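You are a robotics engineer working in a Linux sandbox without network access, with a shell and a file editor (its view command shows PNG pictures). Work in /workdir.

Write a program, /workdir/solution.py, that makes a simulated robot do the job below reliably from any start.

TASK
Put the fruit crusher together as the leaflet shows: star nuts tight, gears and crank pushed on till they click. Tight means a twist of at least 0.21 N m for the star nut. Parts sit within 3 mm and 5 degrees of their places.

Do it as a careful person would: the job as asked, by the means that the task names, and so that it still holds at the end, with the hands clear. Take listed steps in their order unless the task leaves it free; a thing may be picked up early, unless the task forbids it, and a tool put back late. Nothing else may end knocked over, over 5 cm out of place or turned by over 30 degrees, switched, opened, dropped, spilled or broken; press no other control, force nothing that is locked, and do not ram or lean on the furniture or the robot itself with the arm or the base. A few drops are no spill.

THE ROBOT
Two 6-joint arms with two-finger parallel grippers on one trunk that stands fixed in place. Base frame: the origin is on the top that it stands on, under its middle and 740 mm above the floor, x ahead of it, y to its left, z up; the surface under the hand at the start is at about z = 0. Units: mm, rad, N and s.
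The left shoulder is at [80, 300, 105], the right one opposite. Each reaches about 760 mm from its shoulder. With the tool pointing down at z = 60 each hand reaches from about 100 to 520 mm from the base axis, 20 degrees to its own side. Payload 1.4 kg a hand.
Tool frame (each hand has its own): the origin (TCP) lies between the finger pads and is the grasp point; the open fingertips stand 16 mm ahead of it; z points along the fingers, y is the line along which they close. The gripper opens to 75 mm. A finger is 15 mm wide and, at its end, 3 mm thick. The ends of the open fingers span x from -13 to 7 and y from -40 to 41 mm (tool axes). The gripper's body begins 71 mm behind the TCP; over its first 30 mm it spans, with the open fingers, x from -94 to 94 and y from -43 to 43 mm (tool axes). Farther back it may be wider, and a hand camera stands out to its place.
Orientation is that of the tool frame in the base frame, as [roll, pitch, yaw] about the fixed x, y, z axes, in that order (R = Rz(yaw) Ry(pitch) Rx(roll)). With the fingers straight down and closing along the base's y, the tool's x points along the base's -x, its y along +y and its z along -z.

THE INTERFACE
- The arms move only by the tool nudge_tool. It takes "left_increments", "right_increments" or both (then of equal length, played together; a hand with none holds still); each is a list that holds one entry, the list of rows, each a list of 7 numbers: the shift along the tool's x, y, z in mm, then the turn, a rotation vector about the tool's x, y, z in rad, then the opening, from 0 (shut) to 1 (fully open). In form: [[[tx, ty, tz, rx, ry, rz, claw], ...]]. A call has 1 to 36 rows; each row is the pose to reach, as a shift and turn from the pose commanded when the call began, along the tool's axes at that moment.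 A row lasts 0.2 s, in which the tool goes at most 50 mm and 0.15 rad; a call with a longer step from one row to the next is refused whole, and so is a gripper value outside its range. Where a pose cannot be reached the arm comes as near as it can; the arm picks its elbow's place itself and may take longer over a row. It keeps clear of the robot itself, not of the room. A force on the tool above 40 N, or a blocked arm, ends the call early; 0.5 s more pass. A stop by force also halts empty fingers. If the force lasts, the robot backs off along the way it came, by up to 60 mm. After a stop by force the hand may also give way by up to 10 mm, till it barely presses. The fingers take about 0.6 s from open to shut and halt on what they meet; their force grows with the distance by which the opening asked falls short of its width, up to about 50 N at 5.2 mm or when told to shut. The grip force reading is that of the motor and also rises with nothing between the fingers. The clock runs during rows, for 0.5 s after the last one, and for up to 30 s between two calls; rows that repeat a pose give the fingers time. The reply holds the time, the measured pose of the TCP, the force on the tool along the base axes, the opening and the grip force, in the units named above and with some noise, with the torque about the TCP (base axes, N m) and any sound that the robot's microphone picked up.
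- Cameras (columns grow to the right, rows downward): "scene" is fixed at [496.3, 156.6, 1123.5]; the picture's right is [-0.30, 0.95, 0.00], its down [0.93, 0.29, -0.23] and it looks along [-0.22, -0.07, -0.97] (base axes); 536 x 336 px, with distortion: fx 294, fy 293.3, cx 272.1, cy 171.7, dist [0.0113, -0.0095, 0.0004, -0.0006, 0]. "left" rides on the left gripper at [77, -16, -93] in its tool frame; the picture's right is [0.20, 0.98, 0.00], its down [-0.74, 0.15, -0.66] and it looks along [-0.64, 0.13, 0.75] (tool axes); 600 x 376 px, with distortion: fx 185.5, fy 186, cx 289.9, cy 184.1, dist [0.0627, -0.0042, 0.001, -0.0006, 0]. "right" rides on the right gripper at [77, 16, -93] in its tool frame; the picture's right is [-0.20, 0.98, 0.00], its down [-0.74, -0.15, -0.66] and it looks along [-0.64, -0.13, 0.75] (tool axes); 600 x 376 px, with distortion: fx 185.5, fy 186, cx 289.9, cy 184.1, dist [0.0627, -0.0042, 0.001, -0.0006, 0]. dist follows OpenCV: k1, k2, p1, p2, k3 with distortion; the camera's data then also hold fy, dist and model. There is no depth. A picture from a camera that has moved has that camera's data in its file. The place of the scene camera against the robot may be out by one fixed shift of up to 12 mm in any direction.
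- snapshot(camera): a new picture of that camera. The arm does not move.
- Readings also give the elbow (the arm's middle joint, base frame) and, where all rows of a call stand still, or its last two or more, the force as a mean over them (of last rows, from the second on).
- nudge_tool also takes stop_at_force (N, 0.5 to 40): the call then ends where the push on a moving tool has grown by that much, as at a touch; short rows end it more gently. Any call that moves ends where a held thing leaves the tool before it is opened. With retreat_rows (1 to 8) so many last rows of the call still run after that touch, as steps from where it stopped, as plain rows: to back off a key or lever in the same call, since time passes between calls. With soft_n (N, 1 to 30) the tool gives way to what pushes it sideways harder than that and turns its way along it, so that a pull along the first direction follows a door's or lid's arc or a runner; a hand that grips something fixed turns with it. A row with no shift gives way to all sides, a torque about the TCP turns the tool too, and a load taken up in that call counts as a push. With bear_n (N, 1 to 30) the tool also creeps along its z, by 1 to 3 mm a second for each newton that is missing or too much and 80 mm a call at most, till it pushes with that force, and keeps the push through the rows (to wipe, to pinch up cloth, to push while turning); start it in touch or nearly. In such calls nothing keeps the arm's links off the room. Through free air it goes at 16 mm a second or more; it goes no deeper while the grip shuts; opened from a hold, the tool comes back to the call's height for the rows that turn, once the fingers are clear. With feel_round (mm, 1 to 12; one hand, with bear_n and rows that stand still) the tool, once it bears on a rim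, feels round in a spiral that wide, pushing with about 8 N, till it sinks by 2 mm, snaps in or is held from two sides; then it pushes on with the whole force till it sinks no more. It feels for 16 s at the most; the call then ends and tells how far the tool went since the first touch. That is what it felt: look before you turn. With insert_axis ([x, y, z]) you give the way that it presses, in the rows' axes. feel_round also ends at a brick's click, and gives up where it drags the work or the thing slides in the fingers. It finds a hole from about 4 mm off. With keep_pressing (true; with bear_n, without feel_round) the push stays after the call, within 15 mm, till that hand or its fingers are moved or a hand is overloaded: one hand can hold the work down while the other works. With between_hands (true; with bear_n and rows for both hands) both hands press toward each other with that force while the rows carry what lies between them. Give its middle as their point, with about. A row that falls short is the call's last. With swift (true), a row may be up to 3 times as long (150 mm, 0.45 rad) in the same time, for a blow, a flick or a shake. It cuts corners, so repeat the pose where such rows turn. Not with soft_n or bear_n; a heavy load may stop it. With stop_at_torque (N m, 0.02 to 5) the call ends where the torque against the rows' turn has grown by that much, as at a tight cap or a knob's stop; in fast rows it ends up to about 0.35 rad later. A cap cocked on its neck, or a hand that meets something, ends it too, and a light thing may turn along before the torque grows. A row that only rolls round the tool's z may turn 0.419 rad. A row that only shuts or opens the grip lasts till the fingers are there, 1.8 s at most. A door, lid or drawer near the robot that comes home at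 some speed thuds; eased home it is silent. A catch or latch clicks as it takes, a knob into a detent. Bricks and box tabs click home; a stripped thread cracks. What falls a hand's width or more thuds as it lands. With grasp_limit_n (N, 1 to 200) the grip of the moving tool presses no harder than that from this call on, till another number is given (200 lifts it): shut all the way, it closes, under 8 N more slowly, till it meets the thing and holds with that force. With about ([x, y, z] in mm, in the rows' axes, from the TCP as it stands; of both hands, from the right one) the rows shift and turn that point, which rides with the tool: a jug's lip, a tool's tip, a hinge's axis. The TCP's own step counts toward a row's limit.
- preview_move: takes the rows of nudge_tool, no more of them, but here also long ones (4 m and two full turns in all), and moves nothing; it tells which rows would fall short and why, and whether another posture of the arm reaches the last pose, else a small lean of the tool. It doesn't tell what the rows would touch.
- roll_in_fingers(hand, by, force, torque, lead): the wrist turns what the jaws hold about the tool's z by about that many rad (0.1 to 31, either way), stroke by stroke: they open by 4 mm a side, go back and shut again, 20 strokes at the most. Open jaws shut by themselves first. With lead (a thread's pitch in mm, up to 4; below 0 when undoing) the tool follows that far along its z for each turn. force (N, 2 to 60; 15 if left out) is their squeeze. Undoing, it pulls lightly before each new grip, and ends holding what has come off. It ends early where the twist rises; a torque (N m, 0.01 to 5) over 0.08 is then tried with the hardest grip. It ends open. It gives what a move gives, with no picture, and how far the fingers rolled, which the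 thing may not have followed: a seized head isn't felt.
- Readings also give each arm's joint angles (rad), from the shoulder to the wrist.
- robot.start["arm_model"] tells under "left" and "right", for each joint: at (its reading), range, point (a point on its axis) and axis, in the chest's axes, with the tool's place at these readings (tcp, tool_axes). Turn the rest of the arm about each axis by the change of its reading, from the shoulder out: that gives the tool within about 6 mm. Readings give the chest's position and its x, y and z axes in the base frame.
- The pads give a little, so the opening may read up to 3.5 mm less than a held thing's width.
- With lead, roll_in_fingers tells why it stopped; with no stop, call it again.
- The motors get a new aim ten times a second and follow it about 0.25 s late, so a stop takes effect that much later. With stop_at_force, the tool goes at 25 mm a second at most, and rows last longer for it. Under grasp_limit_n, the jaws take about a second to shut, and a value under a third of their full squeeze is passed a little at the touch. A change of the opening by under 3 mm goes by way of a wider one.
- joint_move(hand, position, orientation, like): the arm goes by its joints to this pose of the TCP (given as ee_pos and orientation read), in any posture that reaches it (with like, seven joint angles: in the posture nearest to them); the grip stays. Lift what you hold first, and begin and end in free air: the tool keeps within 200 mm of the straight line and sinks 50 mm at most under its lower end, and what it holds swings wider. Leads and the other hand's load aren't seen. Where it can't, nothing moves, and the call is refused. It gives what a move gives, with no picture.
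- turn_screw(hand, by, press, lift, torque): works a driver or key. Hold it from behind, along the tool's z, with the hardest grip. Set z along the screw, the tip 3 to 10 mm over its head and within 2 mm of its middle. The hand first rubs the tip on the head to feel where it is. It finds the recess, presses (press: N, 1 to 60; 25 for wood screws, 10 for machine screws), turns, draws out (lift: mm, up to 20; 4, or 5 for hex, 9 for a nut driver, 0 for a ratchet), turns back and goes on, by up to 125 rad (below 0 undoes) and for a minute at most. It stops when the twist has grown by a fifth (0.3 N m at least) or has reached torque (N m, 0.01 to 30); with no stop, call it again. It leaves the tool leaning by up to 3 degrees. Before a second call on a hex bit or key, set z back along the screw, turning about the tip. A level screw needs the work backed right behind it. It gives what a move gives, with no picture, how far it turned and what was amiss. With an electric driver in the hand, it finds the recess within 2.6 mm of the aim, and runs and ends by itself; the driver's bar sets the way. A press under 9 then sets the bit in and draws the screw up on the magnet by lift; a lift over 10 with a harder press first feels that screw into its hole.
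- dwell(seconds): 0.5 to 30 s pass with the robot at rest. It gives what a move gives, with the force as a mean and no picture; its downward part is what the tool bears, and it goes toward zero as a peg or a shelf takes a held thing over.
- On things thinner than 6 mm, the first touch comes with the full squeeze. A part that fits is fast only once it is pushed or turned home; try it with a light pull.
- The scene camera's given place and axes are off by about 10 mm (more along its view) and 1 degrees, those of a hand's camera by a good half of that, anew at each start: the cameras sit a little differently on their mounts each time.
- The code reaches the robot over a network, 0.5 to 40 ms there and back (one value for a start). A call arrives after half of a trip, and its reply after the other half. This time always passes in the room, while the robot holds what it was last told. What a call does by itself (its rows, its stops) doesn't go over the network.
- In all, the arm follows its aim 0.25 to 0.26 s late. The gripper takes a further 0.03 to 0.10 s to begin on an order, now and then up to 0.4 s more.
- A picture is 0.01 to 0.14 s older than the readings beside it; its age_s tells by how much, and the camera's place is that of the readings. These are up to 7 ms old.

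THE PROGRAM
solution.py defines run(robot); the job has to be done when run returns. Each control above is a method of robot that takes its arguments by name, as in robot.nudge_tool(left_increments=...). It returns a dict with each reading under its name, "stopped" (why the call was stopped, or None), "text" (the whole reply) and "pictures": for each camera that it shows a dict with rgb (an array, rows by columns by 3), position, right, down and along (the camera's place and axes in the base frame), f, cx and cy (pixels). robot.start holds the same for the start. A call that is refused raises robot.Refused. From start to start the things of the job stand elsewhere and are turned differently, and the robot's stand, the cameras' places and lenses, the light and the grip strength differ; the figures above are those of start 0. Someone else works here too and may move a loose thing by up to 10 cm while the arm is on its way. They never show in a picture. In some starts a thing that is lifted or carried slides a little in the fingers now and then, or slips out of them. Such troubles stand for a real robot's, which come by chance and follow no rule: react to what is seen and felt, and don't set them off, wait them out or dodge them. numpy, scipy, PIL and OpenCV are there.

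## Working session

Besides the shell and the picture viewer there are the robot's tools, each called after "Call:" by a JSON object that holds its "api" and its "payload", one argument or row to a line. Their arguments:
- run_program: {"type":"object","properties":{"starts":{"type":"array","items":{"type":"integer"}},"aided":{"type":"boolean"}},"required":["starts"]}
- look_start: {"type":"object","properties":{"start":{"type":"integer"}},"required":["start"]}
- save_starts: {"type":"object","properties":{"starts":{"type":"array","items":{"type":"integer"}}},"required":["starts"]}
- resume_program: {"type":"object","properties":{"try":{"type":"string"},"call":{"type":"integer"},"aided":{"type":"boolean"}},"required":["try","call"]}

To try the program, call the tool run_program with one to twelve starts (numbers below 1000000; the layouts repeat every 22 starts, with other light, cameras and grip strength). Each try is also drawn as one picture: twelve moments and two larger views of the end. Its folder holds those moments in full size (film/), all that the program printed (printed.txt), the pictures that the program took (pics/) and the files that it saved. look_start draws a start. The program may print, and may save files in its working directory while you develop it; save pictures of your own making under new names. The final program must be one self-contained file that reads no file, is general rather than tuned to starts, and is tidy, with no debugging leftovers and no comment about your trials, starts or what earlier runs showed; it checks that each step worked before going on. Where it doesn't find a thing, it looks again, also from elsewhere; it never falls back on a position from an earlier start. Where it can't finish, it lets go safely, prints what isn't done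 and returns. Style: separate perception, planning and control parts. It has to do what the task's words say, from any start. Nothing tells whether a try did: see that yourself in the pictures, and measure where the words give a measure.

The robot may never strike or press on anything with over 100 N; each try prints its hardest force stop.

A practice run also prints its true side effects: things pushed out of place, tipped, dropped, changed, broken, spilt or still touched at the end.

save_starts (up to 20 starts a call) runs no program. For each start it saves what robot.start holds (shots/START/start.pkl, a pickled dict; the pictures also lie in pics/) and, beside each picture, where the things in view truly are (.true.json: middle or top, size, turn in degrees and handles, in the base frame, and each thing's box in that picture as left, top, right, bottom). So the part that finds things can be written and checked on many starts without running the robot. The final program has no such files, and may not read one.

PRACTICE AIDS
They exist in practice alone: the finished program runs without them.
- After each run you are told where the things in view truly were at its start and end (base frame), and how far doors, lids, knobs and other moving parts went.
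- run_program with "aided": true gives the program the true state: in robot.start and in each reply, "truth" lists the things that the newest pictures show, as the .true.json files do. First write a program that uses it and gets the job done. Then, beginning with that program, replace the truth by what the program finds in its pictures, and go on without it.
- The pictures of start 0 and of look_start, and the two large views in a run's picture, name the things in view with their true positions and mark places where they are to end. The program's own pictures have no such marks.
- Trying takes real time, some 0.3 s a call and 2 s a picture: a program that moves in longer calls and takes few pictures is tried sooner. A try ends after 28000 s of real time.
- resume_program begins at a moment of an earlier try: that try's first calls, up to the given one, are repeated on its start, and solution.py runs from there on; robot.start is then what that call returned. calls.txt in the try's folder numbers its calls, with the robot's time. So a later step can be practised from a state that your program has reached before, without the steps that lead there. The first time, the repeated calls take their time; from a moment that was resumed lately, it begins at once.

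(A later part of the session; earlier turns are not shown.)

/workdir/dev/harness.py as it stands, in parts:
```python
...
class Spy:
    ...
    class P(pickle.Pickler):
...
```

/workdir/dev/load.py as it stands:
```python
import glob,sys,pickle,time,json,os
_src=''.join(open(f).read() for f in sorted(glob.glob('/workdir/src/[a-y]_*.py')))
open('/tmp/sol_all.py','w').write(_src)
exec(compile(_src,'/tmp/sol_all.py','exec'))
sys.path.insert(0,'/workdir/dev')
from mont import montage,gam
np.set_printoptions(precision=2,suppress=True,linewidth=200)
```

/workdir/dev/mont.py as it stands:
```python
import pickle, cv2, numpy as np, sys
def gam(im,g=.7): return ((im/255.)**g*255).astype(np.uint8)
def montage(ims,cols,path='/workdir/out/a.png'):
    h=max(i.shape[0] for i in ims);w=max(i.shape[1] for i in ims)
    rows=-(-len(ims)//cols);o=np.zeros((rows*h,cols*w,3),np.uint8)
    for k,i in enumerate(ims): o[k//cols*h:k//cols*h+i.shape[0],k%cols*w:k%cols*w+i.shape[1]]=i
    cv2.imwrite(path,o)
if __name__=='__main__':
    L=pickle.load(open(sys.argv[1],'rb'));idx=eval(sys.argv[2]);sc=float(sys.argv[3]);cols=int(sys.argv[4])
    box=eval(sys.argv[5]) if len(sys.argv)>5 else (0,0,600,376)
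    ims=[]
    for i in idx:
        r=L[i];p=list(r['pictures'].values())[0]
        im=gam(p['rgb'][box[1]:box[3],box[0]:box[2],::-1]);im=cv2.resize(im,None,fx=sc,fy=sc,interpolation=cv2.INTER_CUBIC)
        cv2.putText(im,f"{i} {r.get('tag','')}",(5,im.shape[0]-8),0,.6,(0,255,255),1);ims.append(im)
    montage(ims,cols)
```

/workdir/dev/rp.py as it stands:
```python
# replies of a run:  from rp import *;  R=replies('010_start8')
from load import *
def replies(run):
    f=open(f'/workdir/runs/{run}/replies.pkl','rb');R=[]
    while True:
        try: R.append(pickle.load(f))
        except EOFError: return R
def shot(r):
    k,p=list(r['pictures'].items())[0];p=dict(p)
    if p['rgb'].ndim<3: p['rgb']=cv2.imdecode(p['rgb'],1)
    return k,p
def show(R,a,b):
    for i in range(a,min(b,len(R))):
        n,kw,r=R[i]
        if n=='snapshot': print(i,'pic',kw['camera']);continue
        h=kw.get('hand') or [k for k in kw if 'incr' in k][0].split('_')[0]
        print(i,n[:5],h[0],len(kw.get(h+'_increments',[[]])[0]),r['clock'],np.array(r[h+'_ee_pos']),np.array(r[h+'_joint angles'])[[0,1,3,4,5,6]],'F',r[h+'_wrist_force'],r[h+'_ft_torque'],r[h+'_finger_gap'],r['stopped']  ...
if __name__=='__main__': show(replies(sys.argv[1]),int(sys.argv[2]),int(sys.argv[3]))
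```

```bash
cd /workdir/dev; python - <<'E'
from mont import *
import glob,cv2
fs=sorted(glob.glob('/workdir/runs/018_start18/pics/*.png'));print(len(fs),[f[-13:] for f in fs[:22]])
E
python - <<'E'
from rp import *
R=replies('018_start18');P=[shot(r) for n,kw,r in R[1:] if n=='snapshot']
ims=[]
for i in (4,5,11,14,21,31):
    im=P[i-1][1]['rgb'][:,:,::-1].copy();cv2.putText(im,f'p{i}',(3,14),0,.5,(0,255,255),1);ims.append(im)
montage(ims,2,'/workdir/out/a.png')
E
```

```text
72 ['/000_left.png', '000_right.png', '000_scene.png', '006_scene.png', '007_scene.png', '/008_left.png', '/011_left.png', '/014_left.png', '/016_left.png', '017_right.png', '021_right.png', '024_right.png', '027_right.png', '/031_left.png', '035_right.png', '/039_left.png', '/043_left.png', '048_right.png', '/052_left.png', '/055_left.png', '/057_left.png', '061_right.png']
```

View /workdir/out/a.png

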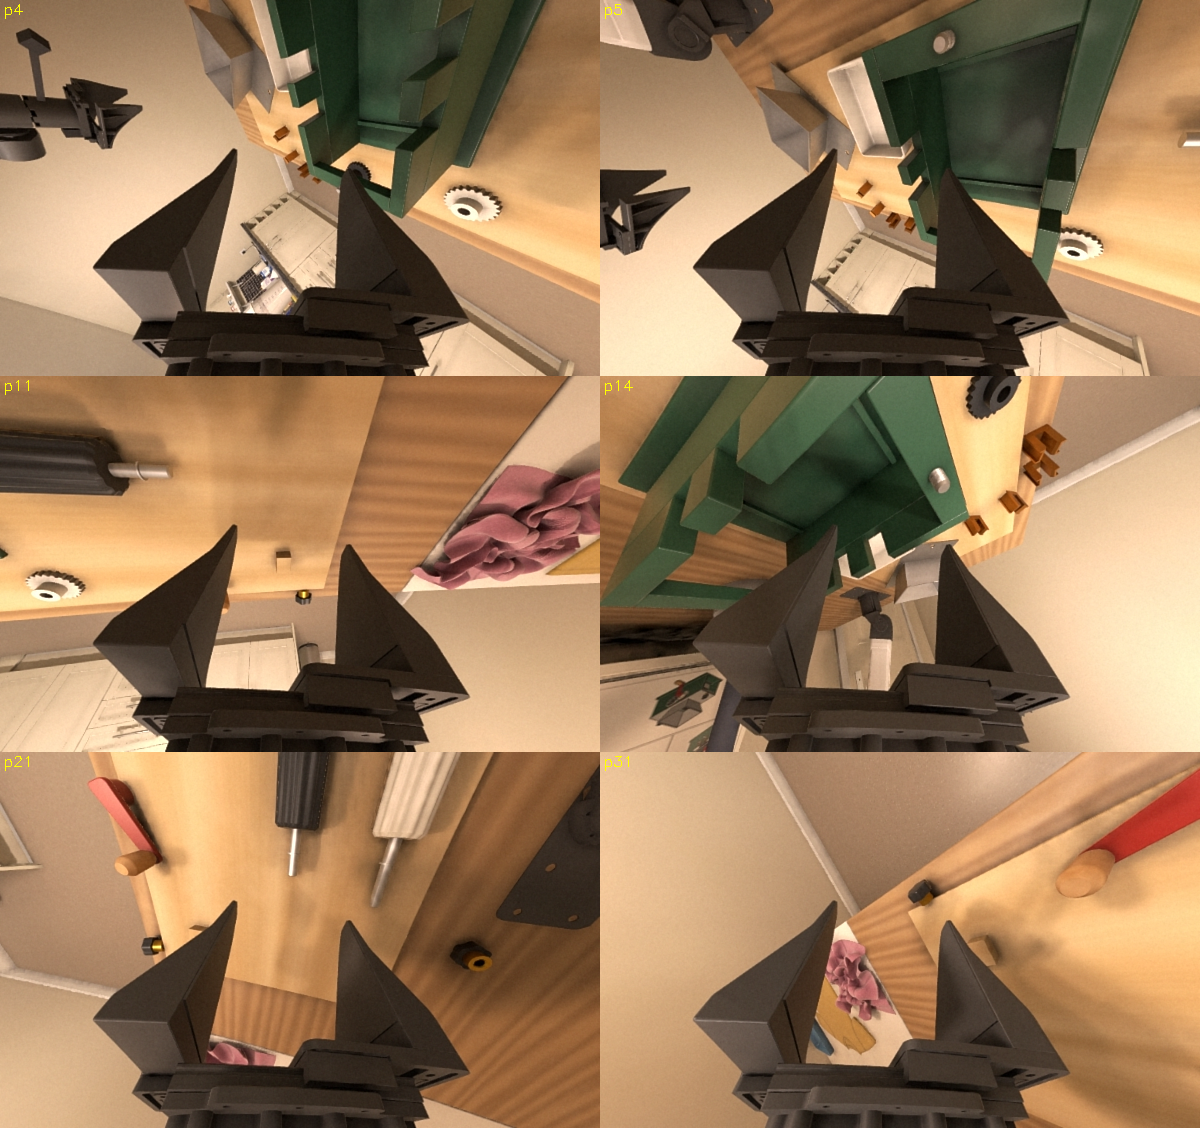

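```bash
cd /workdir; ls -la src dev runs | head -120; wc -l src/*.py
```

```text
dev:
total 292
drwxr-xr-x 2 agent agent  4096 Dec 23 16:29 .
drwxr-xr-x 9 agent agent  4096 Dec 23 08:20 ..
-rw-r--r-- 1 agent agent   300 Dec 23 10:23 build.py
-rw-r--r-- 1 agent agent   483 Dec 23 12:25 cache.py
-rw-r--r-- 1 agent agent   841 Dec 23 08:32 crops.py
-rw-r--r-- 1 agent agent   300 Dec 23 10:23 ed.py
-rw-r--r-- 1 agent agent  1486 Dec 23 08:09 ex1.py
-rw-r--r-- 1 agent agent  1996 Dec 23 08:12 ex2.py
-rw-r--r-- 1 agent agent  2414 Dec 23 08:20 ex3.py
-rw-r--r-- 1 agent agent  2331 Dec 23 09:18 ex4.py
-rw-r--r-- 1 agent agent  1217 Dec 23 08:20 f1.py
-rw-r--r-- 1 agent agent   597 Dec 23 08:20 f2.py
-rw-r--r-- 1 agent agent   899 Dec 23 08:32 f3.py
-rw-r--r-- 1 agent agent  3419 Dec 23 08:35 f4.py
-rw-r--r-- 1 agent agent  1145 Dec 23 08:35 f5.py
-rw-r--r-- 1 agent agent  3680 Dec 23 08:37 f6.py
-rw-r--r-- 1 agent agent  4073 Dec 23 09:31 f7.py
-rw-r--r-- 1 agent agent  1380 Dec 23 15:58 fr.py
-rw-r--r-- 1 agent agent  1170 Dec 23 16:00 fr2.py
-rw-r--r-- 1 agent agent   906 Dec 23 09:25 g1.py
-rw-r--r-- 1 agent agent  1340 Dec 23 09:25 g2.py
-rw-r--r-- 1 agent agent   604 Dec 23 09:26 g3.py
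-rw-r--r-- 1 agent agent  1024 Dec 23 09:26 g4.py
-rw-r--r-- 1 agent agent   846 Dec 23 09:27 g5.py
-rw-r--r-- 1 agent agent  2556 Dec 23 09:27 g6.py
-rw-r--r-- 1 agent agent   538 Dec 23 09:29 g7.py
-rw-r--r-- 1 agent agent  3470 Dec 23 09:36 h1.py
-rw-r--r-- 1 agent agent 11391 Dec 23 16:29 harness.py
-rw-r--r-- 1 agent agent  1647 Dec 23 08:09 kin.py
-rw-r--r-- 1 agent agent  1077 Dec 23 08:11 leaf.py
-rw-r--r-- 1 agent agent   328 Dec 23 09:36 load.py
-rw-r--r-- 1 agent agent  3481 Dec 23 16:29 mock.py
-rw-r--r-- 1 agent agent  1688 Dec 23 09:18 mock0.py
-rw-r--r-- 1 agent agent   922 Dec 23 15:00 mont.py
-rw-r--r-- 1 agent agent  1376 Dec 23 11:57 n1.py
-rw-r--r-- 1 agent agent  6513 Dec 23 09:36 old_solids.py
-rw-r--r-- 1 agent agent   314 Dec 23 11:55 ov.py
-rw-r--r-- 1 agent agent  1291 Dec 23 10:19 p1.py
-rw-r--r-- 1 agent agent  1416 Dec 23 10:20 p2.py
-rw-r--r-- 1 agent agent   738 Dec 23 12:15 q1.py
-rw-r--r-- 1 agent agent   972 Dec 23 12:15 q2.py
-rw-r--r-- 1 agent agent   780 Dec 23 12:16 q3.py
-rw-r--r-- 1 agent agent   406 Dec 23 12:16 q4.py
-rw-r--r-- 1 agent agent  1710 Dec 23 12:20 replay.py
-rw-r--r-- 1 agent agent   907 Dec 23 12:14 rp.py
-rw-r--r-- 1 agent agent   523 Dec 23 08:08 sheet.py
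-rw-r--r-- 1 agent agent  4491 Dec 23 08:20 survey_lib.py
-rw-r--r-- 1 agent agent  2087 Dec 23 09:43 t1.py
-rw-r--r-- 1 agent agent   363 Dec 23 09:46 t2.py
-rw-r--r-- 1 agent agent  1834 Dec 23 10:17 t3.py
-rw-r--r-- 1 agent agent   937 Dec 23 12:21 t4.py
-rw-r--r-- 1 agent agent   477 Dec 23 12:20 t5.py
-rw-r--r-- 1 agent agent  1508 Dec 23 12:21 t6.py
-rw-r--r-- 1 agent agent   599 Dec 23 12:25 t7.py
-rw-r--r-- 1 agent agent  1435 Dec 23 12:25 t8.py
-rw-r--r-- 1 agent agent   813 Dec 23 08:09 tri.py
-rw-r--r-- 1 agent agent   288 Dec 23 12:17 v.py
-rw-r--r-- 1 agent agent  6132 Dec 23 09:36 vis0.py
-rw-r--r-- 1 agent agent  1623 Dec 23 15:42 w1.py
-rw-r--r-- 1 agent agent  1445 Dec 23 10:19 worlds.py
-rw-r--r-- 1 agent agent  2889 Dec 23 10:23 x1.py
-rw-r--r-- 1 agent agent   226 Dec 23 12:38 x2.py
-rw-r--r-- 1 agent agent   758 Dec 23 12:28 x3.py
-rw-r--r-- 1 agent agent  2089 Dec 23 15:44 x4.py
-rw-r--r-- 1 agent agent    75 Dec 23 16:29 xfull.py
-rw-r--r-- 1 agent agent   112 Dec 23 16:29 xmock.py
-rw-r--r-- 1 agent agent   122 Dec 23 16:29 xsurvey.py
-rw-r--r-- 1 agent agent   479 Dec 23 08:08 z.py

runs:
total 192
drwxr-xr-x 48 agent agent 4096 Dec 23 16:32 .
drwxr-xr-x  9 agent agent 4096 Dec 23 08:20 ..
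drwxr-xr-x  3 agent agent 4096 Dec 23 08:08 002_start1
drwxr-xr-x  4 agent agent 4096 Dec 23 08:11 003_start0
drwxr-xr-x  4 agent agent 4096 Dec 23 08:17 004_start0
drwxr-xr-x  4 agent agent 4096 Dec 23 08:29 005_start12
drwxr-xr-x  4 agent agent 4096 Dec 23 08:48 006_start12
drwxr-xr-x  4 agent agent 4096 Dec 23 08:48 006_start13
drwxr-xr-x  4 agent agent 4096 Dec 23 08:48 006_start17
drwxr-xr-x  4 agent agent 4096 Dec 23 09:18 007_start12
drwxr-xr-x  4 agent agent 4096 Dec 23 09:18 007_start13
drwxr-xr-x  4 agent agent 4096 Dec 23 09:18 007_start17
drwxr-xr-x  4 agent agent 4096 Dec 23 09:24 008_start12
drwxr-xr-x  4 agent agent 4096 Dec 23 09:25 008_start13
drwxr-xr-x  4 agent agent 4096 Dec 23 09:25 008_start17
drwxr-xr-x  4 agent agent 4096 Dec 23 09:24 008_start34
drwxr-xr-x  4 agent agent 4096 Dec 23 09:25 008_start35
drwxr-xr-x  4 agent agent 4096 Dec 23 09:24 008_start39
drwxr-xr-x  5 agent agent 4096 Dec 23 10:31 009_start12
drwxr-xr-x  5 agent agent 4096 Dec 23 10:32 009_start13
drwxr-xr-x  5 agent agent 4096 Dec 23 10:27 009_start5
drwxr-xr-x  5 agent agent 4096 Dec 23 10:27 009_start8
drwxr-xr-x  5 agent agent 4096 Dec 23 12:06 010_start10
drwxr-xr-x  5 agent agent 4096 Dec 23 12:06 010_start12
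drwxr-xr-x  5 agent agent 4096 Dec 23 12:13 010_start13
drwxr-xr-x  5 agent agent 4096 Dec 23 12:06 010_start5
drwxr-xr-x  5 agent agent 4096 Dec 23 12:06 010_start7
drwxr-xr-x  5 agent agent 4096 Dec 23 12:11 010_start8
drwxr-xr-x  3 agent agent 4096 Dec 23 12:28 011_start6
drwxr-xr-x  4 agent agent 4096 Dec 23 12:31 012_start8
drwxr-xr-x  5 agent agent 4096 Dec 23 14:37 013_start10
drwxr-xr-x  5 agent agent 4096 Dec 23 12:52 013_start12
drwxr-xr-x  5 agent agent 4096 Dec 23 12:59 013_start13
drwxr-xr-x  5 agent agent 4096 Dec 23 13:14 013_start5
drwxr-xr-x  5 agent agent 4096 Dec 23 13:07 013_start7
drwxr-xr-x  5 agent agent 4096 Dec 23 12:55 013_start8
drwxr-xr-x  4 agent agent 4096 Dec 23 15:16 014_start8
drwxr-xr-x  5 agent agent 4096 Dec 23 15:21 015_start8
drwxr-xr-x  5 agent agent 4096 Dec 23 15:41 016_start8
drwxr-xr-x  5 agent agent 4096 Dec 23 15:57 017_start8
drwxr-xr-x  5 agent agent 4096 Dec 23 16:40 018_start0
drwxr-xr-x  5 agent agent 4096 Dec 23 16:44 018_start11
drwxr-xr-x  5 agent agent 4096 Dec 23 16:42 018_start12
drwxr-xr-x  5 agent agent 4096 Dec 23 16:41 018_start14
drwxr-xr-x  5 agent agent 4096 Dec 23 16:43 018_start18
drwxr-xr-x  5 agent agent 4096 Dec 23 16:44 018_start3
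drwxr-xr-x  5 agent agent 4096 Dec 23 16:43 018_start5
   152 src/a_geometry.py
   183 src/b_solids.py
   128 src/c_models.py
   205 src/d_kinds.py
    88 src/e_kinematics.py
   158 src/f_belief.py
   104 src/g_world.py
   262 src/h_pictures.py
    99 src/i_eyes.py
   149 src/j_finding.py
   124 src/k_space.py
   277 src/l_plans.py
   158 src/m_arms.py
   158 src/n_handling.py
   269 src/o_mounting.py
   113 src/p_scout.py
    91 src/q_job.py
  2718 total
```

```bash
cd /workdir/src; cat j_finding.py p_scout.py
```

```text
# ======================================================================
# Perception III: finding things that may lie anywhere
# ======================================================================

CELL = 3.0
TINT_GROUPS = (("green",), ("red",), ("white", "grey", "black"), ("brass",))
SMALL_KINDS = BEARING, NUT, WHITE_GEAR, BLACK_GEAR


@dataclass
class Find:
    """A thing of some kind that a picture shows, with the covariance that its way of lying allows."""
    kind: Kind
    sighting: Sighting
    covariance: np.ndarray


def likeliest(finds):
    return max(filter(None, finds), key=lambda find: find.sighting.score, default=None)


class Finder:
    def __init__(self, eyes):
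        self.eyes, self.world = eyes, eyes.world

    def in_good_view(self, picture, points, margin):
        """Which points the picture shows near enough, steeply enough, and that far from anything in front of them."""
        rays = picture.pose[:3, 3] - points
        good = unit(rays)[:, 2] > 0.6
        if picture.camera is not self.eyes.scene_camera:
            good &= np.linalg.norm(rays, axis=1) < 340
        good[good] = picture.in_sight(apply(inverse(picture.pose), points[good]),
                                      self.eyes.covers(picture, self.world.board), margin)
        return good

    def patches(self, picture, tints, height):
        """The middles and areas of tinted patches that no known thing explains, the largest first."""
        xs, ys = np.arange(*WORK_AREA[0], CELL), np.arange(*WORK_AREA[1], CELL)
        points = grid(xs, ys, height)
        seen = apply(inverse(picture.pose), points)
        colours = picture.colours(picture.project(seen).reshape(len(xs), len(ys), 2))
        tinted = np.max([picture.likeness(colours, tint) for tint in tints], axis=0).ravel() > 0.5
        tinted &= unit(picture.pose[:3, 3] - points)[:, 2] > 0.4
        tinted[tinted] = picture.in_sight(seen[tinted], self.eyes.covers(picture, self.world.board), margin=4.0)
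        mask = cv2.morphologyEx(tinted.reshape(len(xs), len(ys)).astype(np.uint8), cv2.MORPH_CLOSE, np.ones((3, 3)))
        _, _, stats, middles = cv2.connectedComponentsWithStats(mask)
        patches = [(np.array([xs[0] + CELL * row, ys[0] + CELL * column, height]), CELL ** 2 * cells)
                   for (column, row), cells in zip(middles[1:], stats[1:, cv2.CC_STAT_AREA])]
        return sorted(patches, key=lambda patch: -patch[1])

    def ways_to_lie(self, kind, spot):
        """The poses that a thing can have at a spot, and how freely it may depart from them."""
        step = np.clip(12 / kind.shape.radius, 10 * DEG, 30 * DEG)
        halves = [PI / (kind.symmetry if abs(rest[2, 2]) > 0.99 else 1) for rest in kind.rests]
        turns = [rot_z(yaw) @ rest for rest, half in zip(kind.rests, halves) for yaw in np.arange(-half, half - 0.01, step)]
        beyond, outward = self.world.beyond_board(spot)
        if kind is FRAME or abs(beyond) > min(kind.shape.radius + 8, 45):
            level = BOARD_TOP if kind is FRAME or beyond < 0 else 0.0
            return [kind.standing(t, *spot[:2], level) for t in turns], spread((3, 3, 0.4), (0.4, 0.4, step / 3 / DEG))
        poses = [kind.standing(t, *spot[:2], BOARD_TOP if beyond < 2 else 0.0) for t in turns]
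        for tilt in (10, 20, 30) if kind.round else (20,):
            leaning = turn(np.cross(Z, outward) * tilt * DEG * min(30 / kind.shape.radius, 1))
            poses += [kind.standing(leaning @ t, *spot[:2], 1.0) for t in turns]
        lean = min(150 / kind.shape.radius, 6)
        return poses, spread(4, (lean, lean, step / 3 / DEG))

    def is_plausible(self, picture, kind, sighting):
        """Whether enough of the thing shows, it has room there, and it is as dark as it should be in spite of glare."""
        shape = kind.shape
        if sighting.share < 0.55 or not self.world.has_room(shape, picture.pose @ sighting.placed):
            return False
        if not kind.small or kind.tint not in ("white", "black"):
            return True
        pixels = picture.project(apply(sighting.placed, shape.middle + 0.75 * (shape.skin(3) - shape.middle)))
        darkest = np.percentile(picture.colours(pixels[None])[0, :, 1], 15)
        return ((darkest + 4) / (picture.board_colour[1] + 4) < 0.45) == (kind.tint == "black")

    def best_fit(self, picture, evidence, kind, spot, reach):
        """The likeliest pose of a thing of this kind within reach of a spot, or None."""
        back, covers, shape = inverse(picture.pose), self.eyes.covers(picture, self.world.board), kind.shape
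        pixel = norm(apply(back, spot)) / picture.focal[0]
        blur = round(float(np.clip(shape.radius / 35 / pixel, 1.2, 3.5)), 1)
        steps = np.linspace(-reach, reach, 2 * int(reach / (1.5 * blur * pixel) + 1) + 1)
        offsets, guesses = grid(steps, steps, 0), []
        poses, covariance = self.ways_to_lie(kind, spot)
        for placed in poses:
            contour = Contour(picture, shape, back @ placed, picture.covers, most=90)
            if len(contour.pixels) > 12 and contour.share > 0.3:
                points = apply(back @ placed, contour.edges.points) + (offsets @ back[:3, :3].T)[:, None]
                scores = evidence.scores(contour, picture.project(points), blur)
                guesses.append((scores.max(), moved(placed, offsets[scores.argmax()])))
        finds = []
        for _, placed in sorted(guesses, key=lambda guess: -guess[0])[:5]:
            search = about_middle(shape, placed, covariance + spread(1.5 + shape.radius / 30, 0.5))
            sighting = fit_shape(picture, shape, back @ placed, search, covers, self.eyes.rng)
            if self.is_plausible(picture, kind, sighting):
                finds.append(Find(kind, sighting, covariance))
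        return likeliest(finds)

    def place(self, picture, thing, find):
        """Takes a find into the belief."""
        placed = picture.pose @ find.sighting.placed
        level = thing.kind.at_rest(placed, self.world.ground(apply(placed, thing.shape.middle)))
        if find.covariance[2, 2] < 1:
            eye, middle = picture.pose[:3, 3], apply(placed, thing.shape.middle)
            sinking = apply(level, thing.shape.middle)[2] - middle[2]
            placed = moved(level, (middle - eye) * [1, 1, 0] * sinking / (middle - eye)[2])
        thing.put(None, placed, find.covariance + spread((20, 20, 0), (0, 0, 10)))
        self.eyes.accept(picture, thing, thing.shape, find.sighting, thing.kind.round)

    def adopt(self, picture, find):
        """Takes a good find for one of the things of its kind that are not known; tells whether there was one."""
        thing = next((thing for thing in self.world.things if find and thing.kind is find.kind and not thing.known), None)
        if thing and find.sighting.score > LIKELY_FIT:
            self.place(picture, thing, find)
        return bool(thing and thing.known)

    def scan(self, picture, groups=TINT_GROUPS):
        """Finds in the picture what it can of the things that are not known; returns the spots that stay unexplained."""
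        evidence, riddles = Evidence(picture, np.zeros(2), picture.size), []
        for tints in groups:
            things = [thing for thing in self.world.things if thing.kind.tint in tints]
            if all(thing.known for thing in things):
                continue
            for spot, area in self.patches(picture, tints, 70.0 if self.world.frame in things else 22.0)[:14]:
                kinds = [kind for kind in dict.fromkeys(thing.kind for thing in things if not thing.known)
                         if kind.patch_area[0] < area < kind.patch_area[1]]
                if kinds and self.in_good_view(picture, spot[None], 0.0)[0]:
                    finds = (self.best_fit(picture, evidence, kind, spot, kind.patch_offset) for kind in kinds)
                    if not self.adopt(picture, likeliest(finds)):
                        riddles.append(spot)
        return riddles

    def review(self, picture, thing):
        """Sets what is believed of a thing against all else that it might be in a new picture."""
        kept = self.eyes.sight(picture, thing, thing.about_middle(spread((2, 2, 0.3), (1, 1, 3))))
        spot, thing.known = thing.middle, False
        alike = [kind for kind in SMALL_KINDS if (kind is BEARING) == (thing.kind is BEARING)]
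        evidence = Evidence(picture, np.zeros(2), picture.size)
        rival = likeliest(self.best_fit(picture, evidence, kind, spot, 8 + kind.shape.radius / 8)
                          for kind in (alike if thing.kind.small else [thing.kind]))
        least = max(rival.sighting.score - 0.04 if rival else 0, LIKELY_FIT - 0.05)
        if kept.score > least and self.is_plausible(picture, thing.kind, kept):
            thing.known = thing.inspected = True
            self.world.belief.loosen(thing, thing.about_middle(spread((1, 1, 0.1), (0.3, 0.3, 2))))
            self.eyes.accept(picture, thing, thing.shape, kept, thing.kind.round)
        else:
            thing.forget()
            self.adopt(picture, rival)
# ======================================================================
# Control IV: searching the work area
# ======================================================================

class Scout:
    """Moves the cameras about till things are found, and looks at each find again from another side."""

    MOST_VIEWS = 30

    def __init__(self, handler):
        self.handler, self.world, self.eyes, self.finder = handler, handler.world, handler.eyes, Finder(handler.eyes)
        self.cells = grid(np.arange(*WORK_AREA[0], 20) + 10, np.arange(*WORK_AREA[1], 20) + 10, 25)
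        self.nearness = np.exp(-0.5 * (np.linalg.norm(self.cells[:, None] - self.cells, axis=2) / 90) ** 2).astype(np.float32)
        self.unsearched, self.last_view, self.has_surveyed = np.ones(len(self.cells)), {}, False

    def view(self, point, distances, taste, through=(), hands=None):
        """A picture of the point from the nearer hand, or else from the other one; None if neither can see it."""
        for hand in hands or sorted(self.world.hands, key=lambda hand: -hand.side * point[1] - sweep(hand.motors, PARKED) / 8):
            space = Space(self.world, hand, other_arm=False, floor=self.world.unseen_height)
            motors = view_for(space, point, distances, 42 * DEG, taste, through)
            if motors is not None:
                self.handler.park(self.world.other(hand))
                self.handler.go(hand, motors)
                return self.handler.look(hand)
        return None

    def scan(self, picture):
        """Looks for unknown things in a picture, and notes what ground it has covered."""
        before = [thing for thing in self.world.things if thing.known]
        riddles = self.finder.scan(picture)
        self.last_view.update({thing: picture.pose[:3, 3] for thing in self.world.things if thing not in before})
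        shares = np.where(self.finder.in_good_view(picture, self.cells, 15.0), 0.03, 1.0)
        for spot in riddles:
            shares[np.linalg.norm(self.cells - spot, axis=1) < 30] = 0.6
        self.unsearched *= shares

    def search(self, lost):
        """Takes one more picture where the things that are not known most likely lie."""
        chances = np.array([0.1 + (self.world.beyond_board(cell)[0] < 45) for cell in self.cells])
        for place in lost:
            chances += 40 * np.exp(-0.5 * (np.linalg.norm((self.cells - place)[:, :2], axis=1) / 70) ** 2)
        chances *= self.unsearched
        spot = self.cells[np.argmax(self.nearness @ chances * chances ** 0.2)]
        side = heading(self.eyes.rng.uniform(0, 2 * PI))
        picture = self.view(spot, (200, 280), lambda views: -3 * views[:, 2] - views @ side)
        self.unsearched[np.linalg.norm(self.cells - spot, axis=1) < 30] *= 0.1
        if picture:
            self.scan(picture)

    def inspect(self, thing):
        """Makes sure from close by, and from a new side, what a thing is and how it lies."""
        last, radius = unit(self.last_view.get(thing, Z) - thing.middle), thing.shape.radius
        picture = self.view(thing.middle, (100 + radius, 230 + radius), through=[thing],
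                            taste=lambda views: 3 * np.maximum(views @ last, 0.6) + 8 * (views[:, 2] - 0.8) ** 2)
        if picture:
            self.finder.review(picture, thing)
            self.last_view[thing] = picture.pose[:3, 3]
        else:
            thing.inspected = True

    def find(self, things, lost=()):
        """Goes on till the things are found and inspected; lost are the places where some were last seen."""
        for _ in range(self.MOST_VIEWS + 2 * len(things)):
            doubtful = [thing for thing in things if thing.known and not thing.inspected]
            if not all(thing.known for thing in things):
                self.search(lost)
            elif doubtful:
                hand = max(self.world.hands, key=lambda hand: sweep(hand.motors, PARKED))
                self.inspect(min(doubtful, key=lambda thing: norm(thing.middle - hand.tool.pose[:3, 3])))
            else:
                return

    def find_again(self, things):
        self.unsearched[:] = 1
        self.find(things, [thing.middle for thing in things if not thing.known])

    def find_frame(self):
        """The scene camera shows where the frame stands; failing that, the hands search for it."""
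        frame = self.world.frame
        for hand in self.world.hands:
            self.handler.park(hand)
        for attempt in range(self.MOST_VIEWS):
            if attempt % 5:
                self.search([])
            else:
                self.finder.scan(self.eyes.overview(), [("green",)])
            if frame.known:
                frame.inspected = True
                return
        raise Setback("the frame is nowhere to be seen")

    def find_board(self):
        """The frame stands on the board."""
        board, picture = self.world.board, self.eyes.overview()
        board.put(None, shift(np.mean(WORK_AREA[0]), self.world.frame.middle[1], BOARD_TOP), spread((8, 8, 0.05), (0.02, 0.02, 1)))
        self.eyes.gauge_light(picture)
        self.eyes.follow(picture, board, board.about_middle(spread((25, 25, 0.01), (0.01, 0.01, 2))), 1.0)
        board.inspected = True

    def survey(self):
        """Finds the frame, learns from it how the arms and their cameras truly stand, and finds the parts."""
        frame, board = self.world.frame, self.world.board
        self.find_frame()
        self.find_board()
        for hand in self.world.hands:
            self.eyes.find_own_fingers(hand, self.eyes.picture(hand))
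            for side in ((-0.3, hand.side, 1.2), (-1, 0.2 * hand.side, 1.5), (0.2, 0.5 * hand.side, 1.5)):
                picture = self.view(frame.middle, (200, 260), lambda views: 3 * np.arccos(views @ unit(side)), [frame], [hand])
                if picture:
                    self.eyes.follow(picture, board)
                    self.scan(picture)
        self.find(self.world.things)
        self.has_surveyed = True
```

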